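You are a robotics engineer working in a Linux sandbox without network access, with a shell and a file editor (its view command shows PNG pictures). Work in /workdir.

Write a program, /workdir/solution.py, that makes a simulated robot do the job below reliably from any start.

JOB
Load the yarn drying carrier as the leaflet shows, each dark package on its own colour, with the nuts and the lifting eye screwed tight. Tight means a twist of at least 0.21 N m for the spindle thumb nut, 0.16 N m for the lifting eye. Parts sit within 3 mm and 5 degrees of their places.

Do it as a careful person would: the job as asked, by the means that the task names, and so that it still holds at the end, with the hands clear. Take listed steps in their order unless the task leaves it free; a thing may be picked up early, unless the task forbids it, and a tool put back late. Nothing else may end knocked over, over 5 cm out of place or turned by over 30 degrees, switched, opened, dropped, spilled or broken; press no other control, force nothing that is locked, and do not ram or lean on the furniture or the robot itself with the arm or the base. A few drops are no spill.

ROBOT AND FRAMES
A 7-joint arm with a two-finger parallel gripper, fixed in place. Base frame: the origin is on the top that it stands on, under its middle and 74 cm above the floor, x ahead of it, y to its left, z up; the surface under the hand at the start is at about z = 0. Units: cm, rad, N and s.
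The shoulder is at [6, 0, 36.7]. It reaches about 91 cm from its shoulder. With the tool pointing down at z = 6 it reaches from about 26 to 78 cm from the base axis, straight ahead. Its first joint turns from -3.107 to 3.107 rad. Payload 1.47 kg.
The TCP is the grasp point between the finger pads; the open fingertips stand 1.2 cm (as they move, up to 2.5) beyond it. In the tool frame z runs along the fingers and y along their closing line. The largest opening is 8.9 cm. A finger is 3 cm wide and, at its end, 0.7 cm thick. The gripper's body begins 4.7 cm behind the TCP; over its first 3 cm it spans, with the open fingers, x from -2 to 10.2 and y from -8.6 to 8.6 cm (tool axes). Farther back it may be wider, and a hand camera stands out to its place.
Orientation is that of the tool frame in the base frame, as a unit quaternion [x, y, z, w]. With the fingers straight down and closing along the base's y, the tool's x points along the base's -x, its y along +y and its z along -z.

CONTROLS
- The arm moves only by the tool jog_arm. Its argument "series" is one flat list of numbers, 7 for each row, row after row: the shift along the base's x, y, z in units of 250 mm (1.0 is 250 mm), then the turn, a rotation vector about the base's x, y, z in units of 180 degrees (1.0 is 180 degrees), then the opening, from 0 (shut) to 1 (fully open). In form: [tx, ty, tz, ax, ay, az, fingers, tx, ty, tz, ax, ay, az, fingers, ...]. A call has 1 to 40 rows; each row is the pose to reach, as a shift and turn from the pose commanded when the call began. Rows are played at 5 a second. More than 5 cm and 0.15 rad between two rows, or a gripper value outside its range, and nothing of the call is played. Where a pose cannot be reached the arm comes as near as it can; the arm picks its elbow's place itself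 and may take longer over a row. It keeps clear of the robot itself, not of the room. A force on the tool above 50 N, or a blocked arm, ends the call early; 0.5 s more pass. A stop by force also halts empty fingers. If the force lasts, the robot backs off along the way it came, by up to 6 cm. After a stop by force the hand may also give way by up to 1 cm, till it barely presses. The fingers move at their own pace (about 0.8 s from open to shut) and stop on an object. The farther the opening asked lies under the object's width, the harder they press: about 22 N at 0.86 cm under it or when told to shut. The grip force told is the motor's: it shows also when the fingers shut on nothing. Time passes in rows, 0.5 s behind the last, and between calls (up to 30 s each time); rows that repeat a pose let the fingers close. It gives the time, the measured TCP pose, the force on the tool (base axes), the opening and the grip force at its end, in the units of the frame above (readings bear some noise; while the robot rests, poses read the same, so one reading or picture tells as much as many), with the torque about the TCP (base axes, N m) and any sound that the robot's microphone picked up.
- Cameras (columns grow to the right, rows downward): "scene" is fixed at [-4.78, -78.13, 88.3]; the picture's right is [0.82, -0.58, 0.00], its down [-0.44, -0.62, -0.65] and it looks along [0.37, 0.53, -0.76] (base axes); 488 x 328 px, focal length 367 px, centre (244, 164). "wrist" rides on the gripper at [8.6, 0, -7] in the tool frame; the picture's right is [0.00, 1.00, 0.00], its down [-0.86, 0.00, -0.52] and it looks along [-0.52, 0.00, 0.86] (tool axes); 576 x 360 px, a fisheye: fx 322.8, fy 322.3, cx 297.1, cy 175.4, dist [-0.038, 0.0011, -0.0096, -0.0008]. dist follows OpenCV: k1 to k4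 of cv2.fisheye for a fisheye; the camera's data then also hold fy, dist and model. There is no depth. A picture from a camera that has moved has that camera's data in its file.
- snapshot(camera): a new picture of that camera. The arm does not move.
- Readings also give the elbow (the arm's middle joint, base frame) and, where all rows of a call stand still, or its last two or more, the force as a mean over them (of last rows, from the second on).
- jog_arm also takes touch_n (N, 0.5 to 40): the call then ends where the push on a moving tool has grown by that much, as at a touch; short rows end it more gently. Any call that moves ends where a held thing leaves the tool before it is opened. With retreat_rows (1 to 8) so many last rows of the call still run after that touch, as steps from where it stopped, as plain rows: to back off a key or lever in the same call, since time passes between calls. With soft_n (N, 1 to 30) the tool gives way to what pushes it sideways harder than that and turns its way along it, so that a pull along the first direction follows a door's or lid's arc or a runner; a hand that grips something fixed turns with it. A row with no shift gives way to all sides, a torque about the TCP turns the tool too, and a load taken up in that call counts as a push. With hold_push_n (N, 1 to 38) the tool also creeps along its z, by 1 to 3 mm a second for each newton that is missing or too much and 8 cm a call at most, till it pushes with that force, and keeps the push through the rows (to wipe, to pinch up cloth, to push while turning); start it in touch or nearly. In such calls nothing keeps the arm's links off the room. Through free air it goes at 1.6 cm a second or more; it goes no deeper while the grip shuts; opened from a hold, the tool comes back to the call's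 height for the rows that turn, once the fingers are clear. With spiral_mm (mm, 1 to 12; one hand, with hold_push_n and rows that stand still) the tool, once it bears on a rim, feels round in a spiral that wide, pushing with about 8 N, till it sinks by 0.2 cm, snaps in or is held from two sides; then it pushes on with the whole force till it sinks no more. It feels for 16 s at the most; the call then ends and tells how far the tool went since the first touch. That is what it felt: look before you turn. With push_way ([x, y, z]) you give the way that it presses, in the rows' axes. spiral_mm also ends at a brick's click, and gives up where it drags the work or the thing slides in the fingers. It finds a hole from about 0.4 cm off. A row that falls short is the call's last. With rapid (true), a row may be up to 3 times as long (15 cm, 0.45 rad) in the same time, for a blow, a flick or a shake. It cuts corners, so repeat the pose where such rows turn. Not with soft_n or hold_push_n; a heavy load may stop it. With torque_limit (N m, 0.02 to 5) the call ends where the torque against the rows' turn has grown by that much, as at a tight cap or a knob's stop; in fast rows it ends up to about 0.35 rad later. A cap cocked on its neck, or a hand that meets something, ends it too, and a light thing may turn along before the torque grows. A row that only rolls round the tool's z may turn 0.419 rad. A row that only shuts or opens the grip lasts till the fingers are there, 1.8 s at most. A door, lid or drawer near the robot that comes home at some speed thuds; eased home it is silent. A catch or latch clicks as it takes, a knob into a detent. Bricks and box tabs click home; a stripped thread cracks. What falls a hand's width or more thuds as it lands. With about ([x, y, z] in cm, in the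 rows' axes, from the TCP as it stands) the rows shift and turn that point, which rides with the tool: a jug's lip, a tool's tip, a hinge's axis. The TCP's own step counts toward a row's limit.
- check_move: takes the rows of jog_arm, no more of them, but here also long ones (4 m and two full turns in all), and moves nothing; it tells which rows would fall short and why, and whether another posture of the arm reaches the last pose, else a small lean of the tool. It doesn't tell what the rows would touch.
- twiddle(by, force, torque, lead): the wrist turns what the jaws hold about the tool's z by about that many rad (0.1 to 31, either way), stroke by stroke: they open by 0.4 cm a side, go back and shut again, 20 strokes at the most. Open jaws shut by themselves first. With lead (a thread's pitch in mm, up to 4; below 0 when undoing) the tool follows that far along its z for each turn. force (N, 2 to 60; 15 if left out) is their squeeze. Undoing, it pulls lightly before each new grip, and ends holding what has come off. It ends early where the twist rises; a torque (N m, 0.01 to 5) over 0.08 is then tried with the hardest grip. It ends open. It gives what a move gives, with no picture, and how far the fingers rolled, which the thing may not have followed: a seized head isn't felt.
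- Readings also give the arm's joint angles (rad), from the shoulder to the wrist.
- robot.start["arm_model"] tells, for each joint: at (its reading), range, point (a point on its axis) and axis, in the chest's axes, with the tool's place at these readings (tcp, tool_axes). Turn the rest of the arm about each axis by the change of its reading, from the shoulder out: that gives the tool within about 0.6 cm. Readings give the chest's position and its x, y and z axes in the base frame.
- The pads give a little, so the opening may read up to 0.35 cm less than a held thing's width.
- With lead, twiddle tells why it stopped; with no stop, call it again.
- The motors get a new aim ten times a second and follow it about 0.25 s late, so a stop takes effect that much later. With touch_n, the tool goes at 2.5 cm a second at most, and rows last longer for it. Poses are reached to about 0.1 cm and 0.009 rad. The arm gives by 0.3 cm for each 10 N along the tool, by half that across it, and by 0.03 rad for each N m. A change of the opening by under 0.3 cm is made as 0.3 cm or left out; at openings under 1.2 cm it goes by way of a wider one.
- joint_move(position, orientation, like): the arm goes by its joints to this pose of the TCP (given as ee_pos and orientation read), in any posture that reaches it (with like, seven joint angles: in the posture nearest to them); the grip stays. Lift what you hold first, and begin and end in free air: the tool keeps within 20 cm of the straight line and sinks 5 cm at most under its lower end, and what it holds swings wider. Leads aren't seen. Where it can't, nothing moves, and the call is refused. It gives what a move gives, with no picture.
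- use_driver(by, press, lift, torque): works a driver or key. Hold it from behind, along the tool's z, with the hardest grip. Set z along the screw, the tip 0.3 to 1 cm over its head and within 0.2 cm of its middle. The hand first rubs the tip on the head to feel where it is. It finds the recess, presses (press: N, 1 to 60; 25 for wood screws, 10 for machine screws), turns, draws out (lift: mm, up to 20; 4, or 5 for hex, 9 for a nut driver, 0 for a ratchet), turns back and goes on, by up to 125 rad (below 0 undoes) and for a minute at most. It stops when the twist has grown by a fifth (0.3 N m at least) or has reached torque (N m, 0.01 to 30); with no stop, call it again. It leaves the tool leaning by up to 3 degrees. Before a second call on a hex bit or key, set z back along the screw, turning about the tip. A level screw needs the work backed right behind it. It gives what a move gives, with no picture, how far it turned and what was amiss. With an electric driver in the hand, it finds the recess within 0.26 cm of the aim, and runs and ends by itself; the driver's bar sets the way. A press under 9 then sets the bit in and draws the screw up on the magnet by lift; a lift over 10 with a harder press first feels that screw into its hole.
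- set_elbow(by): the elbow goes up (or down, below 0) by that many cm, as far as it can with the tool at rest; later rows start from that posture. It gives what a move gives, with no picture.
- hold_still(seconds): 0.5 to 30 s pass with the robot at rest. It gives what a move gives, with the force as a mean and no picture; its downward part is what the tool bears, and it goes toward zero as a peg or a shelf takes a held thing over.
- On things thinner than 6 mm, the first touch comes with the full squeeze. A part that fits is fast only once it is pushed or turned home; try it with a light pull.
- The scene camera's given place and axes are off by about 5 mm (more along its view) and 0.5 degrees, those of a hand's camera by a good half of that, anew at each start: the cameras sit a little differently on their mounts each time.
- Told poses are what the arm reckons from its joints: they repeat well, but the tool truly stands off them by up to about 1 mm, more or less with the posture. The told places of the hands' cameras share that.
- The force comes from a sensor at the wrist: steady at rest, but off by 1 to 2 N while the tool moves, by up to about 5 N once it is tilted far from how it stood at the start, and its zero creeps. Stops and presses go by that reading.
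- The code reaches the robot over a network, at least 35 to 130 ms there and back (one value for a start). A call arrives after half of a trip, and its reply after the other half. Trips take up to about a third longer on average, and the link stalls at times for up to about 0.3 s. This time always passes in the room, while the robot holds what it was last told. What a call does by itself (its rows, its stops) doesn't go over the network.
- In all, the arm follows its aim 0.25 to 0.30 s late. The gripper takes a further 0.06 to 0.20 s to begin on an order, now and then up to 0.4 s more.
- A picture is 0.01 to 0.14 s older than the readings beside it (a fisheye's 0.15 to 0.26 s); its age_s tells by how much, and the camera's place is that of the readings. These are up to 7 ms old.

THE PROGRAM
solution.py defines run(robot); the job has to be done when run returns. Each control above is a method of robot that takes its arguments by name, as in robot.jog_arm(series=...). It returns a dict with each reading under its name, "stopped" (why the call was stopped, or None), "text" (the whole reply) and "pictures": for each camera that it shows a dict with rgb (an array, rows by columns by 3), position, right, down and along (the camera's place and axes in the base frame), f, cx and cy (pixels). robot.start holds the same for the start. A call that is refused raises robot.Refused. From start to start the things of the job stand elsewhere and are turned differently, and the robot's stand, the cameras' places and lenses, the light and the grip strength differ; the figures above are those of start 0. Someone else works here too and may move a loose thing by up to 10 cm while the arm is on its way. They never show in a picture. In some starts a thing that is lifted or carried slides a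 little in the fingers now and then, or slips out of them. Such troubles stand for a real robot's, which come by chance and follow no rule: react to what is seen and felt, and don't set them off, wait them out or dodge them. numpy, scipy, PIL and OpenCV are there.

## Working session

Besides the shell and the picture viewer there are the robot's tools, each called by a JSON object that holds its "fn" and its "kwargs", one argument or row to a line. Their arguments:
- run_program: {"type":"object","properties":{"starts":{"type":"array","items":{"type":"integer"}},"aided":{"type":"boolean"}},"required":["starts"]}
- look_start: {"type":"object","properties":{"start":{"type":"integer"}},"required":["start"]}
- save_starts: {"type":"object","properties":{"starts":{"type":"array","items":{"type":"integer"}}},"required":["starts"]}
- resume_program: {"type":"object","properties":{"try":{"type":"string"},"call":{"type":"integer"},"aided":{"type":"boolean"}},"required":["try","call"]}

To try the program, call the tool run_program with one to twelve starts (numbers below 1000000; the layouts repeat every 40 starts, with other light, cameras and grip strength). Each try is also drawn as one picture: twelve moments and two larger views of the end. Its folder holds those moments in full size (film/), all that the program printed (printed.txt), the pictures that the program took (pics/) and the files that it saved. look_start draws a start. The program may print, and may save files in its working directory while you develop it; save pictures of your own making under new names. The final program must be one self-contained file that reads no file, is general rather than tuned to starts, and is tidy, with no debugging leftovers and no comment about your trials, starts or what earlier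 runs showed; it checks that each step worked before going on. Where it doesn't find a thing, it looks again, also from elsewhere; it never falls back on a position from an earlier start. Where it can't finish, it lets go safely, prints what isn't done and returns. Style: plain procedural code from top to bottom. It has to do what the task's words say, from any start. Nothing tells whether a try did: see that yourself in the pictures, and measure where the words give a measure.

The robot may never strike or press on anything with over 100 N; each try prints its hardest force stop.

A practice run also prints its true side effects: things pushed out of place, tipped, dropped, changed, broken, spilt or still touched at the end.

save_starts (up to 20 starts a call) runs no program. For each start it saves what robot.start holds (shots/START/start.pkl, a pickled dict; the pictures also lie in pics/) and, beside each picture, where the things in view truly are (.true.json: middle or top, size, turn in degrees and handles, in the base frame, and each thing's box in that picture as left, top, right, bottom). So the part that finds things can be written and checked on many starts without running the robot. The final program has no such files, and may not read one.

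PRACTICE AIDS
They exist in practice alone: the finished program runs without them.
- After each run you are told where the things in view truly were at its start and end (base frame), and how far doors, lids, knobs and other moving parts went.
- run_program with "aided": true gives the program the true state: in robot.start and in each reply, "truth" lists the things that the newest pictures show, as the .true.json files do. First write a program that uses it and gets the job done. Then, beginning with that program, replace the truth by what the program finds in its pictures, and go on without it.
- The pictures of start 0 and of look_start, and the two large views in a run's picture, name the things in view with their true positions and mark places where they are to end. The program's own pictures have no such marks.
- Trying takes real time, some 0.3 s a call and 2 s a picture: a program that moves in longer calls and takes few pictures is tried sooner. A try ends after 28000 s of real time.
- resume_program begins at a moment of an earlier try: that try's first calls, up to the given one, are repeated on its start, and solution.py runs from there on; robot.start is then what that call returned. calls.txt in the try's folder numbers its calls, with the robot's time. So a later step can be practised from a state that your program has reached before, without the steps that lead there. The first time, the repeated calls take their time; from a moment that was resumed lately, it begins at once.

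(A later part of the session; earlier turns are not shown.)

{"fn": "run_program", "kwargs": {
  "starts": [47,49,59,63,65,76,64,67,69,70,71,73],
  "aided": true
}}

```text
start 47: the program ran to its end; ended at 1973 s after 1158 calls; force stops 0; side effects: none; picture: runs/031_start47/film.png
truly, at the start (base frame, cm): drying carrier middle [26.7, 23.6, 9.2], turned -85.0 degrees; red yarn package middle [49.0, 52.9, 2.9], turned 86.0 degrees; pink yarn package middle [21.3, 51.7, 3.4], turned -41.0 degrees; package spacer middle [39.5, 5.2, 1.1], turned -90.0 degrees; top plate middle [30.0, 5.2, 1.1], turned -90.0 degrees; green yarn package middle [20.5, 43.1, 3.4], turned -90.0 degrees; yellow yarn package middle [30.0, 43.0, 3.4], turned -90.0 degrees; package spacer middle [37.5, -23.4, 0.6], turned -34.0 degrees; top plate middle [34.5, -2.8, 1.1], turned -53.0 degrees; blue yarn package middle [30.0, 59.0, 3.4], turned -90.0 degrees; white yarn package middle [41.5, 61.8, 3.7], turned 17.0 degrees; package spacer middle [39.5, -11.2, 1.1], turned -90.0 degrees; top plate middle [25.7, -20.3, 0.6], turned 117.0 degrees; spindle thumb nut middle [20.5, 5.2, 1.4], turned -90.0 degrees; spindle thumb nut middle [22.6, -1.1, 1.4], turned -100.0 degrees; spindle thumb nut middle [32.5, -12.1, 1.4], turned -175.0 degrees
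truly, at the end (base frame, cm): drying carrier middle [26.7, 23.6, 9.2], turned -85.0 degrees; red yarn package middle [29.6, 29.5, 5.9], turned 26.0 degrees; pink yarn package middle [29.6, 29.5, 12.9], turned -26.0 degrees; package spacer middle [20.2, 23.1, 9.4], turned -60.0 degrees; top plate middle [20.3, 23.1, 16.4], turned -42.0 degrees; green yarn package middle [20.3, 23.0, 5.9], turned -60.0 degrees; yellow yarn package middle [20.2, 23.1, 12.9], turned -150.0 degrees; package spacer middle [29.6, 29.5, 9.4], turned 80.0 degrees; top plate middle [29.6, 29.5, 16.4], turned 7.0 degrees; blue yarn package middle [30.4, 18.2, 5.9], turned -116.0 degrees; white yarn package middle [30.4, 18.2, 12.9], turned -28.0 degrees; package spacer middle [30.4, 18.2, 9.4], turned -2.0 degrees; top plate middle [30.4, 18.2, 16.4], turned -140.0 degrees; spindle thumb nut middle [20.3, 23.1, 17.8], turned -67.0 degrees; spindle thumb nut middle [30.4, 18.2, 17.8], turned -138.0 degrees; spindle thumb nut middle [32.5, -12.1, 1.4], turned -175.0 degrees
Not loaded: nut, eye
stacks [5, 5, 4, 0] t 1973 cpu 444

start 49: the program ran to its end; ended at 2255 s after 1053 calls; force stops 0; side effects: none; picture: runs/031_start49/film.png
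truly, at the start (base frame, cm): drying carrier middle [25.5, -7.1, 9.2], turned -88.0 degrees; red yarn package middle [41.7, 16.6, 3.5], turned 31.0 degrees; pink yarn package middle [23.0, 25.7, 3.4], turned -88.0 degrees; package spacer middle [34.9, -54.2, 0.6], turned 32.0 degrees; top plate middle [30.0, -24.8, 1.1], turned -90.0 degrees; green yarn package middle [20.6, 13.1, 3.4], turned -90.0 degrees; yellow yarn package middle [33.1, 11.2, 3.4], turned -106.0 degrees; package spacer middle [39.5, -33.0, 1.1], turned -90.0 degrees; top plate middle [30.0, -33.0, 1.1], turned -90.0 degrees; blue yarn package middle [30.0, 29.0, 3.4], turned -90.0 degrees; white yarn package middle [36.9, 25.1, 3.7], turned 45.0 degrees; package spacer middle [39.5, -41.2, 1.1], turned -90.0 degrees; top plate middle [24.4, -55.1, 0.6], turned -77.0 degrees; spindle thumb nut middle [23.3, -26.5, 1.4], turned -143.0 degrees; spindle thumb nut middle [20.5, -33.0, 1.4], turned -90.0 degrees; spindle thumb nut middle [22.5, -41.8, 1.4], turned 60.0 degrees
truly, at the end (base frame, cm): drying carrier middle [25.5, -7.1, 9.2], turned -88.0 degrees; red yarn package middle [28.6, -1.4, 5.9], turned -46.0 degrees; pink yarn package middle [23.0, 25.7, 3.4], turned -88.0 degrees; package spacer middle [28.7, -1.5, 9.4], turned 168.0 degrees; top plate middle [30.0, -24.8, 1.1], turned -90.0 degrees; green yarn package middle [19.0, -7.4, 5.9], turned -165.0 degrees; yellow yarn package middle [19.0, -7.3, 12.9], turned -120.0 degrees; package spacer middle [19.0, -7.3, 9.4], turned 147.0 degrees; top plate middle [30.0, -33.0, 1.1], turned -90.0 degrees; blue yarn package middle [28.8, -12.7, 5.9], turned 171.0 degrees; white yarn package middle [36.9, 25.1, 3.7], turned 47.0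 degrees; package spacer middle [28.9, -12.6, 9.4], turned -120.0 degrees; top plate middle [24.4, -55.1, 0.6], turned -77.0 degrees; spindle thumb nut middle [23.3, -26.5, 1.4], turned -143.0 degrees; spindle thumb nut middle [20.5, -33.0, 1.4], turned -90.0 degrees; spindle thumb nut middle [22.5, -41.8, 1.4], turned 60.0 degrees
Not loaded: white package, pink package, plate, plate, plate, nut, nut, nut, eye
stacks [3, 2, 2, 0] t 2255 cpu 1000

start 59: the program ran to its end; ended at 2190 s after 1380 calls; force stops 0; side effects: none; picture: runs/031_start59/film.png
truly, at the start (base frame, cm): drying carrier middle [27.0, 9.0, 9.2], turned -90.0 degrees; red yarn package middle [39.1, 29.8, 3.4], turned -92.0 degrees; pink yarn package middle [21.0, 49.3, 3.9], turned 126.0 degrees; package spacer middle [39.5, -9.8, 1.1], turned -90.0 degrees; top plate middle [29.8, -14.6, 1.1], turned -13.0 degrees; green yarn package middle [19.5, 38.9, 3.4], turned -8.0 degrees; yellow yarn package middle [26.9, 28.0, 3.5], turned 54.0 degrees; package spacer middle [39.5, -18.0, 1.1], turned -90.0 degrees; top plate middle [39.2, -36.8, 0.6], turned 16.0 degrees; blue yarn package middle [27.9, 41.8, 3.4], turned 151.0 degrees; white yarn package middle [39.7, 45.8, 3.4], turned -92.0 degrees; package spacer middle [23.9, -37.2, 0.6], turned 80.0 degrees; top plate middle [30.0, -26.2, 1.1], turned -90.0 degrees; spindle thumb nut middle [21.9, -7.5, 1.4], turned -82.0 degrees; spindle thumb nut middle [20.5, -18.0, 1.4], turned -90.0 degrees; spindle thumb nut middle [22.2, -25.4, 1.4], turned -14.0 degrees
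truly, at the end (base frame, cm): drying carrier middle [25.9, 10.5, 9.2], turned -76.0 degrees; red yarn package middle [27.8, 16.7, 5.9], turned -135.0 degrees; pink yarn package middle [27.7, 16.7, 12.9], turned 139.0 degrees; package spacer middle [19.6, 9.0, 9.4], turned -152.0 degrees; top plate middle [30.4, 5.7, 16.4], turned -3.0 degrees; green yarn package middle [19.5, 8.9, 5.9], turned 105.0 degrees; yellow yarn package middle [19.7, 8.9, 12.9], turned -21.0 degrees; package spacer middle [27.7, 16.7, 9.4], turned -19.0 degrees; top plate middle [27.7, 16.7, 16.4], turned 90.0 degrees; blue yarn package middle [30.5, 5.8, 5.9], turned 58.0 degrees; white yarn package middle [30.4, 5.8, 12.9], turned -122.0 degrees; top plate middle [19.7, 8.9, 16.4], turned 159.0 degrees; spindle thumb nut middle [19.6, 8.9, 17.8], turned 12.0 degrees; spindle thumb nut middle [27.7, 16.7, 17.8], turned 55.0 degrees; spindle thumb nut middle [30.4, 5.8, 17.8], turned -11.0 degrees; lifting eye middle [25.9, 10.5, 13.9], turned -137.0 degrees
Not loaded: eye
stacks [5, 5, 5, 0] t 2190 cpu 362

start 63: the program ran to its end; ended at 1355 s after 847 calls; force stops 0; side effects: none; picture: runs/031_start63/film.png
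truly, at the start (base frame, cm): drying carrier middle [26.0, 8.3, 9.2], turned -94.0 degrees; red yarn package middle [38.9, 30.0, 3.4], turned -86.0 degrees; pink yarn package middle [18.9, 44.7, 3.4], turned -86.0 degrees; package spacer middle [39.5, -9.8, 1.1], turned -90.0 degrees; top plate middle [30.0, -9.8, 1.1], turned -90.0 degrees; green yarn package middle [20.0, 28.7, 3.4], turned -86.0 degrees; yellow yarn package middle [29.4, 29.3, 3.4], turned -86.0 degrees; package spacer middle [39.5, -18.0, 1.1], turned -90.0 degrees; top plate middle [32.4, -21.6, 1.1], turned -163.0 degrees; blue yarn package middle [28.4, 45.3, 3.4], turned -86.0 degrees; white yarn package middle [37.9, 45.9, 3.4], turned -86.0 degrees; package spacer middle [37.6, -38.7, 0.6], turned -147.0 degrees; top plate middle [25.2, -33.8, 0.6], turned -3.0 degrees; spindle thumb nut middle [25.3, -3.6, 1.8], turned -7.0 degrees; spindle thumb nut middle [20.5, -18.0, 1.4], turned -90.0 degrees; spindle thumb nut middle [21.6, -23.7, 1.4], turned -156.0 degrees
truly, at the end (base frame, cm): drying carrier middle [26.0, 8.3, 9.2], turned -94.0 degrees; red yarn package middle [29.6, 13.8, 5.9], turned -103.0 degrees; pink yarn package middle [29.7, 13.7, 12.9], turned -178.0 degrees; package spacer middle [19.5, 8.6, 9.4], turned 90.0 degrees; top plate middle [28.9, 2.4, 16.4], turned -75.0 degrees; green yarn package middle [19.5, 8.7, 5.9], turned 171.0 degrees; yellow yarn package middle [19.6, 8.7, 12.9], turned 45.0 degrees; package spacer middle [29.7, 13.6, 9.4], turned -45.0 degrees; top plate middle [19.6, 8.8, 16.4], turned 93.0 degrees; blue yarn package middle [28.8, 2.5, 5.9], turned -176.0 degrees; white yarn package middle [28.9, 2.4, 12.9], turned -147.0 degrees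; package spacer middle [28.8, 2.4, 9.4], turned -114.0 degrees; top plate middle [29.7, 13.8, 16.4], turned 27.0 degrees; spindle thumb nut middle [35.1, -48.3, 0.9], turned 126.0 degrees; spindle thumb nut middle [20.5, -18.0, 1.4], turned -90.0 degrees; spindle thumb nut middle [19.5, 8.7, 17.8], turned 68.0 degrees
Not loaded: nut, nut, eye
stacks [5, 4, 4, 0] t 1355 cpu 247

start 65: the program ran to its end; ended at 1792 s after 1169 calls; force stops 0; side effects: none; picture: runs/031_start65/film.png
truly, at the start (base frame, cm): drying carrier middle [27.4, 19.1, 9.2], turned -87.0 degrees; red yarn package middle [47.4, 45.5, 3.1], turned -127.0 degrees; pink yarn package middle [20.5, 54.0, 3.4], turned -90.0 degrees; package spacer middle [39.5, 0.2, 1.1], turned -90.0 degrees; top plate middle [30.0, 0.2, 1.1], turned -90.0 degrees; green yarn package middle [22.6, 45.4, 3.4], turned -93.0 degrees; yellow yarn package middle [25.1, 35.8, 3.5], turned 58.0 degrees; package spacer middle [27.5, -24.2, 0.6], turned 148.0 degrees; top plate middle [33.5, -8.1, 1.1], turned 153.0 degrees; blue yarn package middle [30.0, 54.0, 3.4], turned -90.0 degrees; white yarn package middle [39.5, 54.0, 3.4], turned -90.0 degrees; package spacer middle [36.6, -23.6, 0.6], turned -123.0 degrees; top plate middle [30.0, -16.2, 1.1], turned -90.0 degrees; spindle thumb nut middle [20.5, 0.2, 1.4], turned -90.0 degrees; spindle thumb nut middle [20.5, -8.0, 1.4], turned -90.0 degrees; spindle thumb nut middle [22.4, -14.9, 1.4], turned 27.0 degrees
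truly, at the end (base frame, cm): drying carrier middle [27.4, 19.1, 9.2], turned -87.0 degrees; red yarn package middle [30.3, 25.0, 5.9], turned -83.0 degrees; pink yarn package middle [30.3, 25.0, 12.9], turned -165.0 degrees; package spacer middle [20.8, 18.8, 9.4], turned 9.0 degrees; top plate middle [30.2, 25.0, 16.4], turned -75.0 degrees; green yarn package middle [20.8, 18.8, 5.9], turned 71.0 degrees; yellow yarn package middle [20.8, 18.8, 12.9], turned 53.0 degrees; package spacer middle [30.3, 25.0, 9.4], turned -100.0 degrees; top plate middle [20.9, 18.8, 16.4], turned -88.0 degrees; blue yarn package middle [30.9, 13.7, 5.9], turned 150.0 degrees; white yarn package middle [30.9, 13.7, 12.9], turned 179.0 degrees; package spacer middle [30.9, 13.7, 9.4], turned -38.0 degrees; top plate middle [30.9, 13.7, 16.4], turned -76.0 degrees; spindle thumb nut middle [30.3, 24.9, 17.8], turned -100.0 degrees; spindle thumb nut middle [20.9, 18.8, 17.8], turned 44.0 degrees; spindle thumb nut middle [30.9, 13.7, 17.8], turned -56.0 degrees
The carrier is loaded, and the nuts and the eye are tight.
stacks [5, 5, 5, 1] t 1792 cpu 286

start 76: the program ran to its end; ended at 1418 s after 964 calls; force stops 0; side effects: none; picture: runs/031_start76/film.png
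truly, at the start (base frame, cm): drying carrier middle [27.0, 24.0, 9.2], turned -90.0 degrees; red yarn package middle [42.5, 34.7, 2.9], turned 71.0 degrees; pink yarn package middle [19.2, 60.6, 3.4], turned -91.0 degrees; package spacer middle [39.5, 5.2, 1.1], turned -90.0 degrees; top plate middle [28.2, -22.7, 0.6], turned -77.0 degrees; green yarn package middle [18.9, 44.6, 3.4], turned -91.0 degrees; yellow yarn package middle [24.2, 52.3, 3.4], turned -20.0 degrees; package spacer middle [32.7, 1.5, 1.1], turned -118.0 degrees; top plate middle [24.5, 6.8, 1.1], turned -119.0 degrees; blue yarn package middle [28.7, 60.5, 3.4], turned -91.0 degrees; white yarn package middle [38.2, 60.3, 3.4], turned -91.0 degrees; package spacer middle [39.5, -11.2, 1.1], turned -90.0 degrees; top plate middle [30.0, -11.2, 1.1], turned -90.0 degrees; spindle thumb nut middle [18.8, -18.7, 0.9], turned -63.0 degrees; spindle thumb nut middle [20.5, -3.0, 1.4], turned -90.0 degrees; spindle thumb nut middle [21.9, -11.5, 1.5], turned -26.0 degrees
truly, at the end (base frame, cm): drying carrier middle [27.0, 24.0, 9.2], turned -90.0 degrees; red yarn package middle [30.3, 29.7, 5.9], turned 117.0 degrees; pink yarn package middle [30.2, 29.7, 12.9], turned -75.0 degrees; package spacer middle [20.5, 24.1, 9.4], turned -71.0 degrees; top plate middle [30.2, 18.4, 16.4], turned -32.0 degrees; green yarn package middle [20.5, 24.1, 5.9], turned -106.0 degrees; yellow yarn package middle [20.4, 24.0, 12.9], turned -19.0 degrees; package spacer middle [30.2, 18.3, 9.4], turned -75.0 degrees; top plate middle [30.2, 29.6, 16.4], turned -108.0 degrees; blue yarn package middle [30.3, 18.4, 5.9], turned 177.0 degrees; white yarn package middle [30.2, 18.4, 12.9], turned -150.0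 degrees; package spacer middle [30.2, 29.6, 9.4], turned 1.0 degrees; top plate middle [20.5, 24.0, 16.4], turned -15.0 degrees; spindle thumb nut middle [30.2, 29.6, 17.8], turned 34.0 degrees; spindle thumb nut middle [30.2, 18.4, 17.8], turned -5.0 degrees; spindle thumb nut middle [20.5, 24.0, 17.8], turned 57.0 degrees
The carrier is loaded, and the nuts and the eye are tight.
stacks [5, 5, 5, 1] t 1418 cpu 139

start 64: the program ran to its end; ended at 1410 s after 957 calls; force stops 0; side effects: none; picture: runs/031_start64/film.png
truly, at the start (base frame, cm): drying carrier middle [24.3, 34.9, 9.2], turned -94.0 degrees; red yarn package middle [37.1, 62.9, 3.4], turned -131.0 degrees; pink yarn package middle [17.9, 70.9, 3.4], turned -85.0 degrees; package spacer middle [39.5, 15.2, 1.1], turned -90.0 degrees; top plate middle [30.0, 15.2, 1.1], turned -90.0 degrees; green yarn package middle [19.5, 54.9, 3.4], turned -85.0 degrees; yellow yarn package middle [31.8, 53.9, 3.5], turned -172.0 degrees; package spacer middle [39.5, 7.0, 1.1], turned -90.0 degrees; top plate middle [30.0, 7.0, 1.1], turned -90.0 degrees; blue yarn package middle [27.6, 63.9, 3.4], turned 98.0 degrees; white yarn package middle [36.9, 72.7, 3.4], turned -85.0 degrees; package spacer middle [33.1, 0.2, 1.1], turned 175.0 degrees; top plate middle [27.0, -10.8, 0.6], turned -66.0 degrees; spindle thumb nut middle [20.5, 15.2, 1.4], turned -90.0 degrees; spindle thumb nut middle [20.5, 7.0, 1.4], turned -90.0 degrees; spindle thumb nut middle [21.4, 0.8, 1.4], turned 120.0 degrees
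truly, at the end (base frame, cm): drying carrier middle [24.3, 34.9, 9.2], turned -94.0 degrees; red yarn package middle [28.0, 40.3, 5.9], turned -104.0 degrees; pink yarn package middle [27.9, 40.3, 12.9], turned -70.0 degrees; package spacer middle [17.9, 35.3, 9.4], turned -60.0 degrees; top plate middle [17.8, 35.3, 16.4], turned -30.0 degrees; green yarn package middle [17.9, 35.3, 5.9], turned -101.0 degrees; yellow yarn package middle [17.8, 35.3, 12.9], turned -142.0 degrees; package spacer middle [28.0, 40.3, 9.4], turned 0.0 degrees; top plate middle [27.3, 29.0, 16.4], turned -75.0 degrees; blue yarn package middle [27.2, 29.1, 5.9], turned 69.0 degrees; white yarn package middle [27.2, 29.0, 12.9], turned -130.0 degrees; package spacer middle [27.2, 29.0, 9.4], turned -129.0 degrees; top plate middle [27.9, 40.3, 16.4], turned 23.0 degrees; spindle thumb nut middle [27.9, 40.2, 17.8], turned -124.0 degrees; spindle thumb nut middle [27.2, 29.0, 17.8], turned -157.0 degrees; spindle thumb nut middle [17.8, 35.3, 17.8], turned 73.0 degrees
The carrier is loaded, and the nuts and the eye are tight.
stacks [5, 5, 5, 1] t 1410 cpu 114

start 67: the program ran to its end; ended at 1996 s after 1060 calls; force stops 0; side effects: none; picture: runs/031_start67/film.png
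truly, at the start (base frame, cm): drying carrier middle [25.8, 14.8, 9.2], turned -90.0 degrees; red yarn package middle [41.4, 40.8, 3.5], turned 21.0 degrees; pink yarn package middle [19.1, 45.2, 3.4], turned -86.0 degrees; package spacer middle [37.2, -3.7, 1.1], turned -89.0 degrees; top plate middle [27.7, -3.8, 1.1], turned -89.0 degrees; green yarn package middle [20.1, 36.2, 3.4], turned -95.0 degrees; yellow yarn package middle [29.6, 35.4, 3.4], turned -95.0 degrees; package spacer middle [37.4, -11.9, 1.1], turned -89.0 degrees; top plate middle [27.9, -12.0, 1.1], turned -89.0 degrees; blue yarn package middle [24.3, 54.2, 3.5], turned -100.0 degrees; white yarn package middle [40.3, 50.6, 3.4], turned -95.0 degrees; package spacer middle [30.5, -33.3, 0.6], turned -53.0 degrees; top plate middle [31.8, -19.8, 1.1], turned 6.0 degrees; spindle thumb nut middle [20.1, -3.5, 1.4], turned 171.0 degrees; spindle thumb nut middle [19.3, -7.7, 1.4], turned -25.0 degrees; spindle thumb nut middle [18.5, -20.4, 1.4], turned -89.0 degrees
truly, at the end (base frame, cm): drying carrier middle [25.7, 14.8, 9.2], turned -90.0 degrees; red yarn package middle [29.0, 20.4, 5.9], turned 5.0 degrees; pink yarn package middle [29.0, 20.4, 12.9], turned -132.0 degrees; package spacer middle [19.2, 14.8, 9.4], turned -3.0 degrees; top plate middle [29.1, 20.5, 16.4], turned 1.0 degrees; green yarn package middle [19.2, 14.8, 5.9], turned -110.0 degrees; yellow yarn package middle [19.2, 14.7, 12.9], turned -50.0 degrees; package spacer middle [29.0, 9.2, 9.4], turned -18.0 degrees; top plate middle [19.2, 14.7, 16.4], turned 32.0 degrees; blue yarn package middle [29.1, 9.2, 5.9], turned -72.0 degrees; white yarn package middle [28.9, 9.2, 12.9], turned -140.0 degrees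; package spacer middle [29.0, 20.4, 9.4], turned -42.0 degrees; top plate middle [29.0, 9.2, 16.4], turned 80.0 degrees; spindle thumb nut middle [19.2, 14.8, 18.0], turned -79.0 degrees; spindle thumb nut middle [5.3, 39.1, 0.9], turned 122.0 degrees; spindle thumb nut middle [9.1, 47.1, 0.9], turned -117.0 degrees
Not loaded: nut, nut, nut, eye
stacks [4, 4, 4, 0] t 1996 cpu 357

start 69: the program ran to its end; ended at 2028 s after 1313 calls; force stops 7, the hardest at 60 N; side effects: none; picture: runs/031_start69/film.png
truly, at the start (base frame, cm): drying carrier middle [27.1, 18.9, 9.2], turned -97.0 degrees; red yarn package middle [41.1, 47.9, 3.5], turned 10.0 degrees; pink yarn package middle [19.3, 54.8, 3.4], turned -86.0 degrees; package spacer middle [39.5, 0.2, 1.1], turned -90.0 degrees; top plate middle [31.8, -2.9, 1.1], turned 92.0 degrees; green yarn package middle [27.3, 51.6, 3.4], turned 92.0 degrees; yellow yarn package middle [29.8, 39.5, 3.4], turned -86.0 degrees; package spacer middle [39.5, -8.0, 1.1], turned -90.0 degrees; top plate middle [32.4, -27.6, 0.6], turned -5.0 degrees; blue yarn package middle [18.8, 46.5, 3.4], turned 88.0 degrees; white yarn package middle [38.3, 56.1, 3.4], turned -86.0 degrees; package spacer middle [39.5, -16.2, 1.1], turned -90.0 degrees; top plate middle [29.0, -11.8, 1.1], turned 90.0 degrees; spindle thumb nut middle [22.7, 2.9, 1.4], turned -52.0 degrees; spindle thumb nut middle [20.5, -8.0, 1.4], turned -90.0 degrees; spindle thumb nut middle [20.9, -18.3, 1.4], turned 151.0 degrees
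truly, at the end (base frame, cm): drying carrier middle [22.8, 15.0, 9.5], turned -79.0 degrees; red yarn package middle [25.0, 20.9, 6.0], turned -48.0 degrees; pink yarn package middle [24.9, 21.4, 12.9], turned -159.0 degrees; package spacer middle [16.4, 13.9, 9.7], turned 2.0 degrees; top plate middle [24.9, 21.6, 16.4], turned -148.0 degrees; green yarn package middle [16.4, 13.7, 6.2], turned 152.0 degrees; yellow yarn package middle [16.4, 14.1, 13.2], turned -114.0 degrees; package spacer middle [27.1, 10.2, 10.0], turned -25.0 degrees; top plate middle [27.0, 10.5, 17.0], turned 103.0 degrees; blue yarn package middle [27.0, 10.0, 6.5], turned 16.0 degrees; white yarn package middle [27.0, 10.3, 13.5], turned -163.0 degrees; package spacer middle [24.9, 21.2, 9.5], turned -39.0 degrees; top plate middle [16.3, 14.3, 16.7], turned 168.0 degrees; spindle thumb nut middle [16.3, 14.3, 18.2], turned -25.0 degrees; spindle thumb nut middle [27.0, 10.5, 18.4], turned -4.0 degrees; spindle thumb nut middle [24.9, 21.6, 17.9], turned -61.0 degrees
Not loaded: eye
stacks [5, 5, 5, 0] t 2028 cpu 322

start 70: the program ran to its end; ended at 2020 s after 1316 calls; force stops 1, the hardest at 50 N; side effects: none; picture: runs/031_start70/film.png
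truly, at the start (base frame, cm): drying carrier middle [31.3, -3.9, 9.2], turned -126.0 degrees; red yarn package middle [69.6, -1.5, 2.9], turned 154.0 degrees; pink yarn package middle [52.3, 25.0, 3.4], turned -132.0 degrees; package spacer middle [28.1, -27.8, 1.1], turned -135.0 degrees; top plate middle [21.4, -21.1, 1.1], turned -135.0 degrees; green yarn package middle [45.3, 17.9, 3.4], turned 157.0 degrees; yellow yarn package middle [53.0, 14.2, 3.4], turned 40.0 degrees; package spacer middle [22.3, -33.6, 1.1], turned -135.0 degrees; top plate middle [15.6, -26.9, 1.1], turned -135.0 degrees; blue yarn package middle [59.3, 18.6, 3.4], turned -132.0 degrees; white yarn package middle [66.3, 12.2, 3.4], turned -132.0 degrees; package spacer middle [1.8, -42.1, 0.6], turned -11.0 degrees; top plate middle [12.8, -35.3, 1.1], turned 138.0 degrees; spindle thumb nut middle [15.0, -18.1, 1.4], turned 73.0 degrees; spindle thumb nut middle [8.8, -20.1, 1.4], turned -135.0 degrees; spindle thumb nut middle [5.1, -24.5, 1.4], turned 5.0 degrees
truly, at the end (base frame, cm): drying carrier middle [39.5, 4.4, 9.8], turned -112.0 degrees; red yarn package middle [44.8, 8.6, 7.0], turned 62.0 degrees; pink yarn package middle [44.4, 8.2, 13.9], turned -104.0 degrees; package spacer middle [33.5, 6.7, 9.9], turned -33.0 degrees; top plate middle [44.3, 8.0, 17.4], turned -30.0 degrees; green yarn package middle [33.6, 7.1, 6.4], turned -157.0 degrees; yellow yarn package middle [33.3, 6.5, 13.3], turned -110.0 degrees; top plate middle [33.0, 6.4, 16.8], turned -15.0 degrees; blue yarn package middle [40.6, -1.8, 6.2], turned -147.0 degrees; white yarn package middle [40.3, -2.3, 13.2], turned 165.0 degrees; package spacer middle [44.5, 8.4, 10.5], turned 45.0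 degrees; top plate middle [40.2, -2.5, 16.7], turned -88.0 degrees; spindle thumb nut middle [33.0, 6.3, 18.3], turned 112.0 degrees; spindle thumb nut middle [40.0, -2.5, 18.1], turned -97.0 degrees; spindle thumb nut middle [44.2, 7.9, 18.9], turned 54.0 degrees; lifting eye middle [39.3, 4.1, 14.5], turned 168.0 degrees
Not loaded: eye
stacks [5, 5, 5, 0] t 2020 cpu 343

start 71: the program ran to its end; ended at 543 s after 304 calls; force stops 0; side effects: none; picture: runs/031_start71/film.png
truly, at the start (base frame, cm): drying carrier middle [41.5, -6.8, 9.2], turned -134.0 degrees; red yarn package middle [62.1, 3.3, 3.5], turned 18.0 degrees; pink yarn package middle [55.2, 27.3, 3.4], turned -133.0 degrees; package spacer middle [31.6, -24.2, 1.1], turned -135.0 degrees; top plate middle [24.9, -17.5, 1.1], turned -135.0 degrees; green yarn package middle [44.3, 15.6, 3.4], turned -133.0 degrees; yellow yarn package middle [51.3, 9.1, 3.4], turned -133.0 degrees; package spacer middle [25.8, -30.0, 1.1], turned -135.0 degrees; top plate middle [19.1, -23.3, 1.1], turned -135.0 degrees; blue yarn package middle [55.4, 16.4, 3.4], turned 32.0 degrees; white yarn package middle [65.8, 12.9, 3.4], turned 65.0 degrees; package spacer middle [18.0, -32.4, 1.1], turned 12.0 degrees; top plate middle [4.3, -36.1, 0.6], turned 175.0 degrees; spindle thumb nut middle [18.7, -14.5, 1.4], turned -49.0 degrees; spindle thumb nut middle [12.4, -16.6, 1.4], turned -135.0 degrees; spindle thumb nut middle [6.6, -22.4, 1.4], turned -135.0 degrees
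truly, at the end (base frame, cm): drying carrier middle [41.5, -6.8, 9.2], turned -134.0 degrees; red yarn package middle [47.8, -5.0, 5.9], turned -26.0 degrees; pink yarn package middle [55.2, 27.3, 3.4], turned -133.0 degrees; package spacer middle [36.8, -2.3, 9.4], turned -93.0 degrees; top plate middle [24.9, -17.5, 1.1], turned -135.0 degrees; green yarn package middle [36.8, -2.3, 5.9], turned -144.0 degrees; yellow yarn package middle [51.3, 9.1, 3.4], turned -133.0 degrees; package spacer middle [40.0, -13.1, 9.4], turned -29.0 degrees; top plate middle [19.1, -23.3, 1.1], turned -135.0 degrees; blue yarn package middle [39.9, -13.1, 5.9], turned 2.0 degrees; white yarn package middle [65.8, 12.9, 3.4], turned 65.0 degrees; package spacer middle [29.0, -28.1, 2.8], turned -162.0 degrees; top plate middle [4.3, -36.1, 0.6], turned 175.0 degrees; spindle thumb nut middle [18.7, -14.5, 1.4], turned -49.0 degrees; spindle thumb nut middle [12.4, -16.6, 1.4], turned -135.0 degrees; spindle thumb nut middle [6.6, -22.4, 1.4], turned -135.0 degrees
Not loaded: spacer, yellow package, white package, pink package, plate, plate, plate, nut, nut, nut, eye
stacks [2, 2, 1, 0] t 543 cpu 127

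start 73: the program ran to its end; ended at 1193 s after 889 calls; force stops 0; side effects: none; picture: runs/031_start73/film.png
truly, at the start (base frame, cm): drying carrier middle [34.2, 15.1, 9.2], turned -1.0 degrees; red yarn package middle [48.1, 44.9, 2.9], turned -80.0 degrees; pink yarn package middle [19.5, 51.1, 3.4], turned -91.0 degrees; package spacer middle [39.5, -4.8, 1.1], turned -90.0 degrees; top plate middle [26.7, -9.1, 1.1], turned -17.0 degrees; green yarn package middle [22.1, 43.0, 3.4], turned -113.0 degrees; yellow yarn package middle [28.8, 35.0, 3.4], turned -91.0 degrees; package spacer middle [39.1, -33.8, 0.6], turned -85.0 degrees; top plate middle [35.7, -12.0, 1.1], turned -15.0 degrees; blue yarn package middle [29.0, 51.0, 3.4], turned -91.0 degrees; white yarn package middle [38.5, 50.8, 3.4], turned -91.0 degrees; package spacer middle [25.8, -30.6, 0.6], turned 163.0 degrees; top plate middle [30.0, -21.2, 1.1], turned -90.0 degrees; spindle thumb nut middle [20.5, -4.8, 1.4], turned -90.0 degrees; spindle thumb nut middle [20.5, -13.0, 1.4], turned -90.0 degrees; spindle thumb nut middle [20.5, -21.2, 1.4], turned -90.0 degrees
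truly, at the end (base frame, cm): drying carrier middle [34.2, 15.1, 9.2], turned -1.0 degrees; red yarn package middle [28.6, 18.5, 5.9], turned -169.0 degrees; pink yarn package middle [28.7, 18.5, 12.9], turned -91.0 degrees; top plate middle [28.7, 18.5, 16.4], turned 26.0 degrees; green yarn package middle [34.1, 8.6, 5.9], turned 158.0 degrees; yellow yarn package middle [34.0, 8.5, 12.9], turned -91.0 degrees; package spacer middle [28.7, 18.5, 9.4], turned -14.0 degrees; top plate middle [34.0, 8.6, 16.4], turned -15.0 degrees; blue yarn package middle [40.0, 18.2, 5.9], turned -91.0 degrees; white yarn package middle [39.9, 18.2, 12.9], turned 119.0 degrees; package spacer middle [39.9, 18.1, 9.4], turned -153.0 degrees; top plate middle [39.9, 18.1, 16.4], turned 45.0 degrees; spindle thumb nut middle [34.0, 8.6, 17.8], turned -142.0 degrees; spindle thumb nut middle [39.9, 18.2, 17.8], turned 174.0 degrees; spindle thumb nut middle [28.6, 18.5, 17.8], turned -130.0 degrees; lifting eye middle [34.2, 15.1, 13.4], turned 91.0 degrees
The carrier is loaded, and the nuts and the eye are tight.
stacks [5, 5, 5, 1] t 1194 cpu 95
```

```bash
cd /workdir; for s in 59 69 70; do echo "=== $s"; n=$(grep -n "do_step 3 eye" runs/031_start$s/trace.txt | head -1 | cut -d: -f1); tail -n +$n runs/031_start$s/trace.txt | grep -E "^ *> |False|REFUSED|None" | grep -vE "eye_in|find_carrier" | cut -c1-110 | head -32; done
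```

```text
=== 59
 > do_step 3 eye eye t=1335
  > inspect_eye {eye [34.72 37.85  0.38]} t=1335
  > take {eye [34.73 37.81  0.36]} t=1354
  > screw_on 3 t=1371
   > hover 3 3.00 t=1371
   < thread_takes -1.90 = False
   < feel_in 3 3 = False
  < screw_on  = False
  > free_hand  t=1412
  > survey  t=1414
  > inspect_eye {eye [27.   10.67  3.8 ]} t=1473
  > take {eye [26.44 11.12  3.84]} t=1498
  < take  = False
  > free_hand  t=1514
  > survey  t=1516
  > inspect_eye {eye [26.46 10.79  3.89]} t=1573
  > take {eye [26.24 10.8   3.85]} t=1599
  < take  = False
  > free_hand  t=1614
  > survey  t=1618
  > inspect_eye {eye [26.5  10.72  3.65]} t=1675
  > take {eye [26.17 10.76  3.81]} t=1700
  < take  = False
  > free_hand  t=1715
  > survey  t=1718
  > inspect_eye {eye [26.05 10.77  3.9 ]} t=1772
  > take {eye [26.32 10.69  3.84]} t=1801
  < take  = False
  > free_hand  t=1822
  > survey  t=1825
  > inspect_eye {eye [25.79 10.36  3.74]} t=1882
  > take {eye [26.31 10.63  3.58]} t=1908
=== 69
 > do_step 3 eye eye t=1151
  > inspect_eye {eye [33.97 47.66  0.14]} t=1151
  > take {eye [33.94 47.64  0.23]} t=1176
  > screw_on 3 t=1192
   > hover 3 3.00 t=1192
   < thread_takes -2.40 = False
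   < feel_in 3 3 = False
  < screw_on  = False
  > free_hand  t=1235
  > survey  t=1238
  > inspect_eye {eye [27.39 20.92  3.77]} t=1294
  > take {eye [27.63 20.59  3.76]} t=1321
  < take  = False
  > free_hand  t=1339
   > put_down  t=1339
   < put_down  = False
  > survey  t=1341
  > inspect_eye {eye [26.54 18.33  3.41]} t=1398
  > take {eye [26.9  18.36  3.73]} t=1421
  < take  = False
  > free_hand  t=1437
  > survey  t=1440
  > inspect_eye {eye [26.07 17.76  3.28]} t=1497
  > take {eye [26.4  17.87  3.77]} t=1523
  < take  = False
  > free_hand  t=1539
  > survey  t=1541
  > inspect_eye {eye [25.26 17.32  2.74]} t=1596
  > take {eye [25.32 16.93  3.78]} t=1620
  < take  = False
  > free_hand  t=1638
  > survey  t=1640
=== 70
 > do_step 3 eye eye t=1203
  > inspect_eye {eye [57.35  9.45  0.11]} t=1203
  > take {eye [57.38  9.53  0.46]} t=1220
  > screw_on 3 t=1235
   > hover 3 3.00 t=1235
   < thread_takes -2.60 = False
   < feel_in 3 3 = False
  < screw_on  = False
  > free_hand  t=1276
  > survey  t=1279
  > inspect_eye {eye [32.9  -2.82  3.76]} t=1337
  > take {eye [32.83 -2.67  3.85]} t=1363
  < take  = False
  > free_hand  t=1384
   > put_down  t=1384
   < put_down  = False
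  > survey  t=1386
  > inspect_eye {eye [29.74 -2.64  3.76]} t=1441
  > take {eye [29.42 -2.36  3.84]} t=1467
  > screw_on 3 t=1485
   > hover 3 3.00 t=1485
    < aim { } 3 = None
   < hover  = False
  < screw_on  = False
  > free_hand  t=1488
   > put_down  t=1489
   < put_down  = False
  > survey  t=1499
  > inspect_eye {eye [39.66  5.04  4.4 ]} t=1552
  > take {eye [39.97  4.85  4.4 ]} t=1576
  < take  = False
  > free_hand  t=1594
```

```bash
cd /workdir; for s in 59 69 70; do echo "=== $s"; n=$(grep -n "do_step 3 eye" runs/031_start$s/trace.txt | head -1 | cut -d: -f1); tail -n +$n runs/031_start$s/trace.txt | sed -n '/> screw_on/,/> survey/p' | sed '/> survey/q' | grep -vE "measure_eye|way " | cut -c1-215 ; done
```

```text
=== 59
  > screw_on 3 t=1371
   > hover 3 3.00 t=1371
    snap 88 [27.21  8.91 39.34]
      held [ 0.18 -0.   19.05] [-0.01  0.   -1.  ] -> [ 0.4  -0.04 18.87] [-0.02  0.01 -1.  ]
    < aim { } 3 = [26.95  8.79 -0.  ]
    snap 89 [27.01  8.71 32.34]
      held [ 0.4  -0.04 18.87] [-0.02  0.01 -1.  ] -> [ 0.11  0.13 18.8 ] [-0. -0. -1.]
    < aim { } 3 = [26.92  8.84 -0.  ]
    snap 90 [27.04  8.87 25.69]
      held [ 0.11  0.13 18.8 ] [-0. -0. -1.] -> [ 0.11  0.1  18.8 ] [-0. -0. -1.]
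    < aim { } 3 = [26.92  8.9  -0.  ]
   < hover  = True
   #910 jog_arm touch_=3,soft_n=1.5 p [26.98  8.9  22.85] w 1.01 F [0.0, 1.0, -2.1] T [-0.14, -0.16, -0.02] q7 2.5 STOP row 8: the force on the tool changed by as much a  
   #911 jog_arm touch_=3,soft_n=1.5 p [26.98  8.89 22.85] w 1.01 F [-0.5, 1.5, -2.1] T [-0.24, -0.16, -0.01] q7 2.5 STOP row 3: the force on the tool changed by as much a  
   #914 jog_arm soft_n=2 p [27.55  8.33 22.91] w 0.0 F [-1.1, 1.2, 0.4] T [-0.2, -0.16, -0.01] q7 1.1 STOP row 9: the held thing left the tool; the commande  
   #916 jog_arm torque=0.12,soft_n=2,hold_p=4 p [27.53  8.33 21.63] w 0.0 F [-1.1, 1.3, 0.7] T [-0.22, -0.16, -0.01] q7 2.8   
   #917 jog_arm touch_=6.6 p [27.51  8.38 23.52] w 0.0 F [-1.0, 1.1, 0.0] T [-0.19, -0.14, -0.01] q7 2.8   
   #918 jog_arm touch_=3,soft_n=1.5 p [27.52  8.39 22.24] w 0.0 F [-0.8, 1.1, 0.4] T [-0.19, -0.12, 0.0] q7 2.8   
   < thread_takes -1.90 = False
   #919 jog_arm spiral=3,hold_p=4 p [27.83  7.94 20.47] w 0.0 F [-0.9, 0.9, 1.0] T [-0.18, -0.13, -0.01] q7 2.7 STOP row 5: it sank and bears again, or is held from two sides; the commanded pose is now the measured 
   < feel_in 3 3 = False
   #920 jog_arm soft_n=1.5 p [27.81  7.95 22.52] w 0.0 F [-1.0, 1.1, 0.1] T [-0.19, -0.14, -0.01] q7 2.7   
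  < screw_on  = False
  > free_hand  t=1412
  < free_hand  = True
  > survey  t=1414
=== 69
  > screw_on 3 t=1192
   > hover 3 3.00 t=1192
    snap 78 [27.05 18.89 39.39]
      held [-0.03 -0.   19.07] [-0.  0. -1.] -> [ 0.11 -0.1  18.97] [-0.01  0.   -1.  ]
    < aim { } 3 = [27.  18.8 -0. ]
    snap 79 [26.94 18.71 32.4 ]
      held [ 0.11 -0.1  18.97] [-0.01  0.   -1.  ] -> [ 0.11 -0.1  18.94] [-0.01  0.   -1.  ]
    < aim { } 3 = [27.02 18.81 -0.  ]
    snap 80 [27.01 18.8  25.85]
      held [ 0.11 -0.1  18.94] [-0.01  0.   -1.  ] -> [ 0.04 -0.09 18.96] [-0.  0. -1.]
    < aim { } 3 = [27.03 18.78 -0.  ]
   < hover  = True
   #836 jog_arm touch_=3,soft_n=1.5 p [27.   18.77 22.75] w 0.99 F [-0.8, -0.1, -2.8] T [0.07, -0.1, 0.02] q7 2.7 STOP row 8: the force on the tool changed by as much a  
   #837 jog_arm touch_=3,soft_n=1.5 p [27.   18.77 22.75] w 0.99 F [-0.6, -0.4, -2.5] T [0.1, -0.13, -0.02] q7 2.7 STOP row 2: the force on the tool changed by as much a  
   #840 jog_arm soft_n=2 p [27.61 18.23 23.05] w 0.0 F [-0.8, -0.6, -0.2] T [0.12, -0.13, -0.02] q7 1.2 STOP row 9: the held thing left the tool; the commande  
   #842 jog_arm torque=0.12,soft_n=2,hold_p=4 p [27.48 18.05 21.52] w 0.0 F [-0.7, -1.6, 0.4] T [0.14, -0.06, -0.01] q7 2.7 STOP row 10: the torque grew by the amount asked; the   
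   #843 jog_arm touch_=6.8 p [27.57 18.03 23.52] w 0.0 F [-0.5, -0.5, -0.2] T [0.12, -0.07, -0.02] q7 2.7   
   #844 jog_arm touch_=3,soft_n=1.5 p [27.46 18.05 22.07] w 0.0 F [-0.6, -0.2, 0.0] T [0.08, -0.1, -0.01] q7 2.7   
   < thread_takes -2.40 = False
   #845 jog_arm spiral=3,hold_p=4 p [27.16 17.38 17.81] w 0.0 F [-0.6, -0.5, 0.1] T [0.1, -0.1, -0.02] q7 2.5  {'the tool went since the first touch': [-0.38, -0.67, -3.67]} 
   < feel_in 3 3 = False
   #846 jog_arm soft_n=1.5 p [27.21 17.35 19.78] w 0.0 F [-0.3, -0.6, 0.1] T [0.12, -0.04, -0.03] q7 2.5   
  < screw_on  = False
  > free_hand  t=1235
  < free_hand  = True
  > survey  t=1238
=== 70
  > screw_on 3 t=1235
   > hover 3 3.00 t=1235
    snap 77 [31.19 -4.08 39.48]
      held [-0.17 -0.   19.08] [ 0.01  0.   -1.  ] -> [-0.03 -0.04 19.08] [-0.  0. -1.]
    < aim { } 3 = [31.14 -4.1  -0.  ]
    snap 78 [31.13 -4.21 32.49]
      held [-0.03 -0.04 19.08] [-0.  0. -1.] -> [-0.03 -0.03 19.01] [-0.  0. -1.]
    < aim { } 3 = [31.18 -4.09 -0.  ]
    snap 79 [31.13 -4.1  25.95]
      held [-0.03 -0.03 19.01] [-0.  0. -1.] -> [-0.1   0.01 18.98] [ 0. -0. -1.]
    < aim { } 3 = [31.18 -4.05 -0.  ]
   < hover  = True
   #857 jog_arm touch_=3,soft_n=1.5 p [31.1  -4.06 22.94] w 0.99 F [-2.3, 0.5, -2.3] T [0.09, -0.04, 0.05] q7 2.6 STOP row 8: the force on the tool changed by as much a  
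   #858 jog_arm touch_=3,soft_n=1.5 p [31.08 -4.06 22.94] w 0.99 F [-0.5, 0.0, -3.3] T [0.09, 0.01, 0.05] q7 2.6 STOP row 2: the force on the tool changed by as much a  
   #861 jog_arm soft_n=2 p [31.53 -4.92 23.27] w 0.0 F [-0.2, -0.3, -0.7] T [0.09, -0.04, 0.01] q7 1.2 STOP row 9: the held thing left the tool; the commande  
   #863 jog_arm torque=0.12,soft_n=2,hold_p=4 p [31.5  -4.94 21.56] w 0.0 F [-0.6, -1.1, 1.0] T [0.18, -0.05, 0.02] q7 2.7   
   #864 jog_arm touch_=7.6 p [31.52 -4.95 23.63] w 0.0 F [-0.3, -0.4, -0.4] T [0.09, -0.04, 0.01] q7 2.7   
   #865 jog_arm touch_=3,soft_n=1.5 p [31.52 -4.95 22.3 ] w 0.0 F [-0.4, -0.1, -0.3] T [0.06, -0.06, 0.01] q7 2.7   
   < thread_takes -2.60 = False
   #866 jog_arm spiral=3,hold_p=4 p [31.01 -5.38 18.3 ] w 0.0 F [-0.6, -0.1, 0.2] T [0.06, -0.08, 0.01] q7 2.5 STOP row 5: it sank and bears again, or is held from two sides; the commanded pose is now the measured o
   < feel_in 3 3 = False
   #867 jog_arm soft_n=1.5 p [31.1  -5.38 20.34] w 0.0 F [-0.4, 0.0, -0.2] T [0.05, -0.06, 0.02] q7 2.5   
  < screw_on  = False
  > free_hand  t=1276
  < free_hand  = True
  > survey  t=1279
```

```bash
cd /workdir; for f in runs/02[24]_*/trace.txt runs/031_*/trace.txt; do grep -B1 -A1 -E "jog_arm soft_n=2 " $f | head -3 | awk -v f=$(basename $(dirname $f)) '{match($0,/p \[[^]]*\]/); p=substr($0,RSTART+2,RLENGTH-2); match($0,/q7 [-0-9.]*/); q=substr($0,RSTART,RLENGTH); match($0,/ w [0-9.]*/); w=substr($0,RSTART,RLENGTH); s=s" "p" "q w" |"} END{if(s)print f,s}'; done; sed -n '912,916p' runs/031_start59/calls.txt | cut -c1-400
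```

```text
024_start0  [ 26.83 -17.34  22.79] q7 0.9 w 1.01 | [ 26.81 -17.35  22.81] q7 0.7 w 1.32 | [ 26.83 -17.63  22.74] q7 2.8 w 1.01 |
024_start13  [27.39  9.33 22.8 ] q7 -1.7 w 1.01 | [27.41  9.3  22.82] q7 -1.8 w 1.37 | [27.21  9.39 22.73] q7 0.3 w 1.01 |
024_start16  [27.42  9.73 22.91] q7 0.5 w 1.01 | [27.47  9.73 22.92] q7 0.3 w 1.37 | [27.3   9.62 22.85] q7 2.4 w 1.01 |
024_start18  [26.83  9.26 22.73] q7 1.3 w 0.99 | [26.73  9.09 22.77] q7 0.9 w 2.11 | [26.97  9.54 22.68] q7 2.7 w 0.99 |
024_start21  [26.25 23.57 23.03] q7 1.1 w 1.0 | [26.3  23.55 23.09] q7 0.8 w 1.0 | [26.44 23.69 22.7 ] q7 2.7 w 1.0 |
024_start28  [26.92  8.34 23.04] q7 -0.9 w 1.0 | [26.92  8.33 23.06] q7 -1.1 w 1.35 | [27.07  8.27 22.94] q7 1.0 w 1.0 |
024_start32  [23.02  9.24 22.95] q7 0.5 w 1.01 | [23.07  9.26 22.96] q7 0.3 w 1.37 | [22.78  9.07 22.91] q7 2.4 w 1.01 |
024_start6  [26.95  7.82 22.69] q7 1.0 w 0.99 | [27.    7.82 22.7 ] q7 0.9 w 1.35 | [26.82  7.67 22.66] q7 2.8 w 0.99 |
031_start59  [26.98  8.89 22.85] q7 2.5 w 1.01 | [27.55  8.33 22.91] q7 1.1 w 0.0 | [27.53  8.33 21.63] q7 2.8 w 0.0 |
031_start64  [24.3  34.86 22.72] q7 1.1 w 0.99 | [24.29 34.86 22.73] q7 0.9 w 1.36 | [24.3  34.87 22.68] q7 2.7 w 0.99 |
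031_start65  [27.39 19.12 22.54] q7 0.7 w 0.99 | [27.34 19.11 22.55] q7 0.5 w 1.35 | [27.44 19.13 22.5 ] q7 2.7 w 0.99 |
031_start69  [27.   18.77 22.75] q7 2.7 w 0.99 | [27.61 18.23 23.05] q7 1.2 w 0.0 | [27.48 18.05 21.52] q7 2.7 w 0.0 |
031_start70  [31.08 -4.06 22.94] q7 2.6 w 0.99 | [31.53 -4.92 23.27] q7 1.2 w 0.0 | [31.5  -4.94 21.56] q7 2.7 w 0.0 |
031_start73  [34.19 15.07 22.82] q7 -1.1 w 0.99 | [34.18 15.   22.86] q7 -1.2 w 1.33 | [34.2  15.02 22.77] q7 1.0 w 0.99 |
031_start76  [26.92 24.09 23.36] q7 -1.3 w 0.99 | [26.91 24.11 23.33] q7 -1.5 w 0.99 | [27.05 24.   22.87] q7 0.8 w 0.99 |
912 1388.7 s check_move
913 1388.8 s check_move
914 1391.5 s jog_arm
915 1391.6 s check_move
916 1394.4 s jog_arm
```

```bash
cd /workdir; show(){ n=$(grep -n "$2" runs/031_start$1/trace.txt | sed -n "${4:-1}p" | cut -d: -f1); echo "=== $1"; tail -n +$n runs/031_start$1/trace.txt | grep -vE "eye_in|find_carrier|snap |fit " | cut -c1-${5:-190} | head -$3; }; show 71 "do_step 2 spacer" 30; n=$(grep -n "do_step 2 nut" runs/031_start47/trace.txt | cut -d: -f1); echo === 47; tail -n +$n runs/031_start47/trace.txt | grep -E "take|tumbled|way|recheck|reach_down|shut_on" | cut -c1-170 | head -30
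```

```text
=== 71
 > do_step 2 spacer spacer t=274
  > take {spacer [ 18.14 -32.31   0.5 ]} t=274
   way 98 rank 0 cost 3.3 z[-0. -0. -1.] x[ 0.26  0.97 -0.  ] q[-1.22  0.43  0.    2.65 -0.03  0.07 -2.5 ]
   < recheck { } {spacer [ 18.14 -32.31   0.5 ]} = True
   #175 jog_arm touch_=5 p [ 18.19 -32.4    2.79] w 6.2 F [0.1, -0.8, -0.3] T [0.12, 0.02, -0.01] q7 -2.6   
   < reach_down 4.86 0.60 = True
   < shut_on {spacer [ 18.12 -32.4    0.49]} = True
  < take  = True
  > slip_on 2 t=292
   > hover 2 11.67 0.00 t=292
    #179 jog_arm  p [ 34.49 -23.91  34.14] w 2.72 F [0.0, -0.7, -0.2] T [0.1, 0.01, -0.01] q7 -1.8 STOP row 8: the held thing left the tool; the commande {'heard': 'thud'} 
    way 169 rank 0 cost 0.4 z[-0. -0. -1.] x[ 0.71  0.71 -0.  ] q[-0.12  0.19  0.    2.43 -0.01  0.52 -0.9 ]
   < hover  = False
  < slip_on  = False
  > free_hand  t=299
  < free_hand  = True
  > survey  t=302
  < survey  = True
    found [41.22 -6.88  0.  ] missing ['spacer'] spots [array([55., 18.]), array([41., 30.]), array([31., 13.]), array([32., 30.]), array([26., 21.]), array([48., 36.])] [('nut', array([ 18.
  > on_after_all 2 spacer spacer t=461
   > seen_from_above 2 spacer t=461
    < aim { } 2 = [47.84 -5.19 -0.  ]
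    < shows_on { } 2 spacer 0.00 = False
    < aim { } 2 = [47.39 -5.1  -0.  ]
    < shows_on { } 2 spacer 0.00 = False
   < seen_from_above  = False
  < on_after_all  = False
  tumbled spacer [(array([ 28.92, -28.04,   3.03]), array([-0.31,  0.95,  0.03]), np.float64(0.61))]
  > take {spacer [ 29.11 -28.61   3.01]} t=486
   way 87 rank 0 cost 10.0 z[ 0.23 -0.68 -0.7 ] x[ 0.22 -0.66  0.72] q[ 0.22  1.15 -0.56  2.82  0.3  -1.04  1.1 ]
=== 47
  > take {nut [ 3.76 28.91  0.  ]} t=1275
   way 98 rank 0 cost 12.4 z[ 0. -0. -1.] x[-0.26  0.97 -0.  ] q[ 1.64  0.38 -0.02  2.82 -0.11 -0.06 -0.1 ]
     fit recheck ([ 3.69 28.91  0.85], z[ 0. -0.  1.], 0.07)
   < recheck { } {nut [ 3.76 28.91  0.  ]} = False
  < take  = False
  > take {nut [12.21 12.36  0.  ]} t=1379
   way 0 None
  < take  = False
  > take {nut [12.3  12.39  0.  ]} t=1480
   way 0 None
  < take  = False
  > take {nut [12.39 12.53  0.  ]} t=1579
   way 0 None
  < take  = False
  > take {nut [ 3.42 28.98  0.  ]} t=1658
   way 104 rank 0 cost 12.4 z[ 0. -0. -1.] x[-0.26  0.97 -0.  ] q[ 1.65  0.38 -0.02  2.82 -0.1  -0.06 -0.1 ]
     fit recheck ([ 3.45 29.07  0.85], z[-0.  0.  1.], 0.08)
   < recheck { } {nut [ 3.42 28.98  0.  ]} = False
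  < take  = False
  > take {nut [12.16 12.35  0.  ]} t=1758
   way 0 None
  < take  = False
  > take {nut [12.41 12.53  0.  ]} t=1855
   way 0 None
  < take  = False
```

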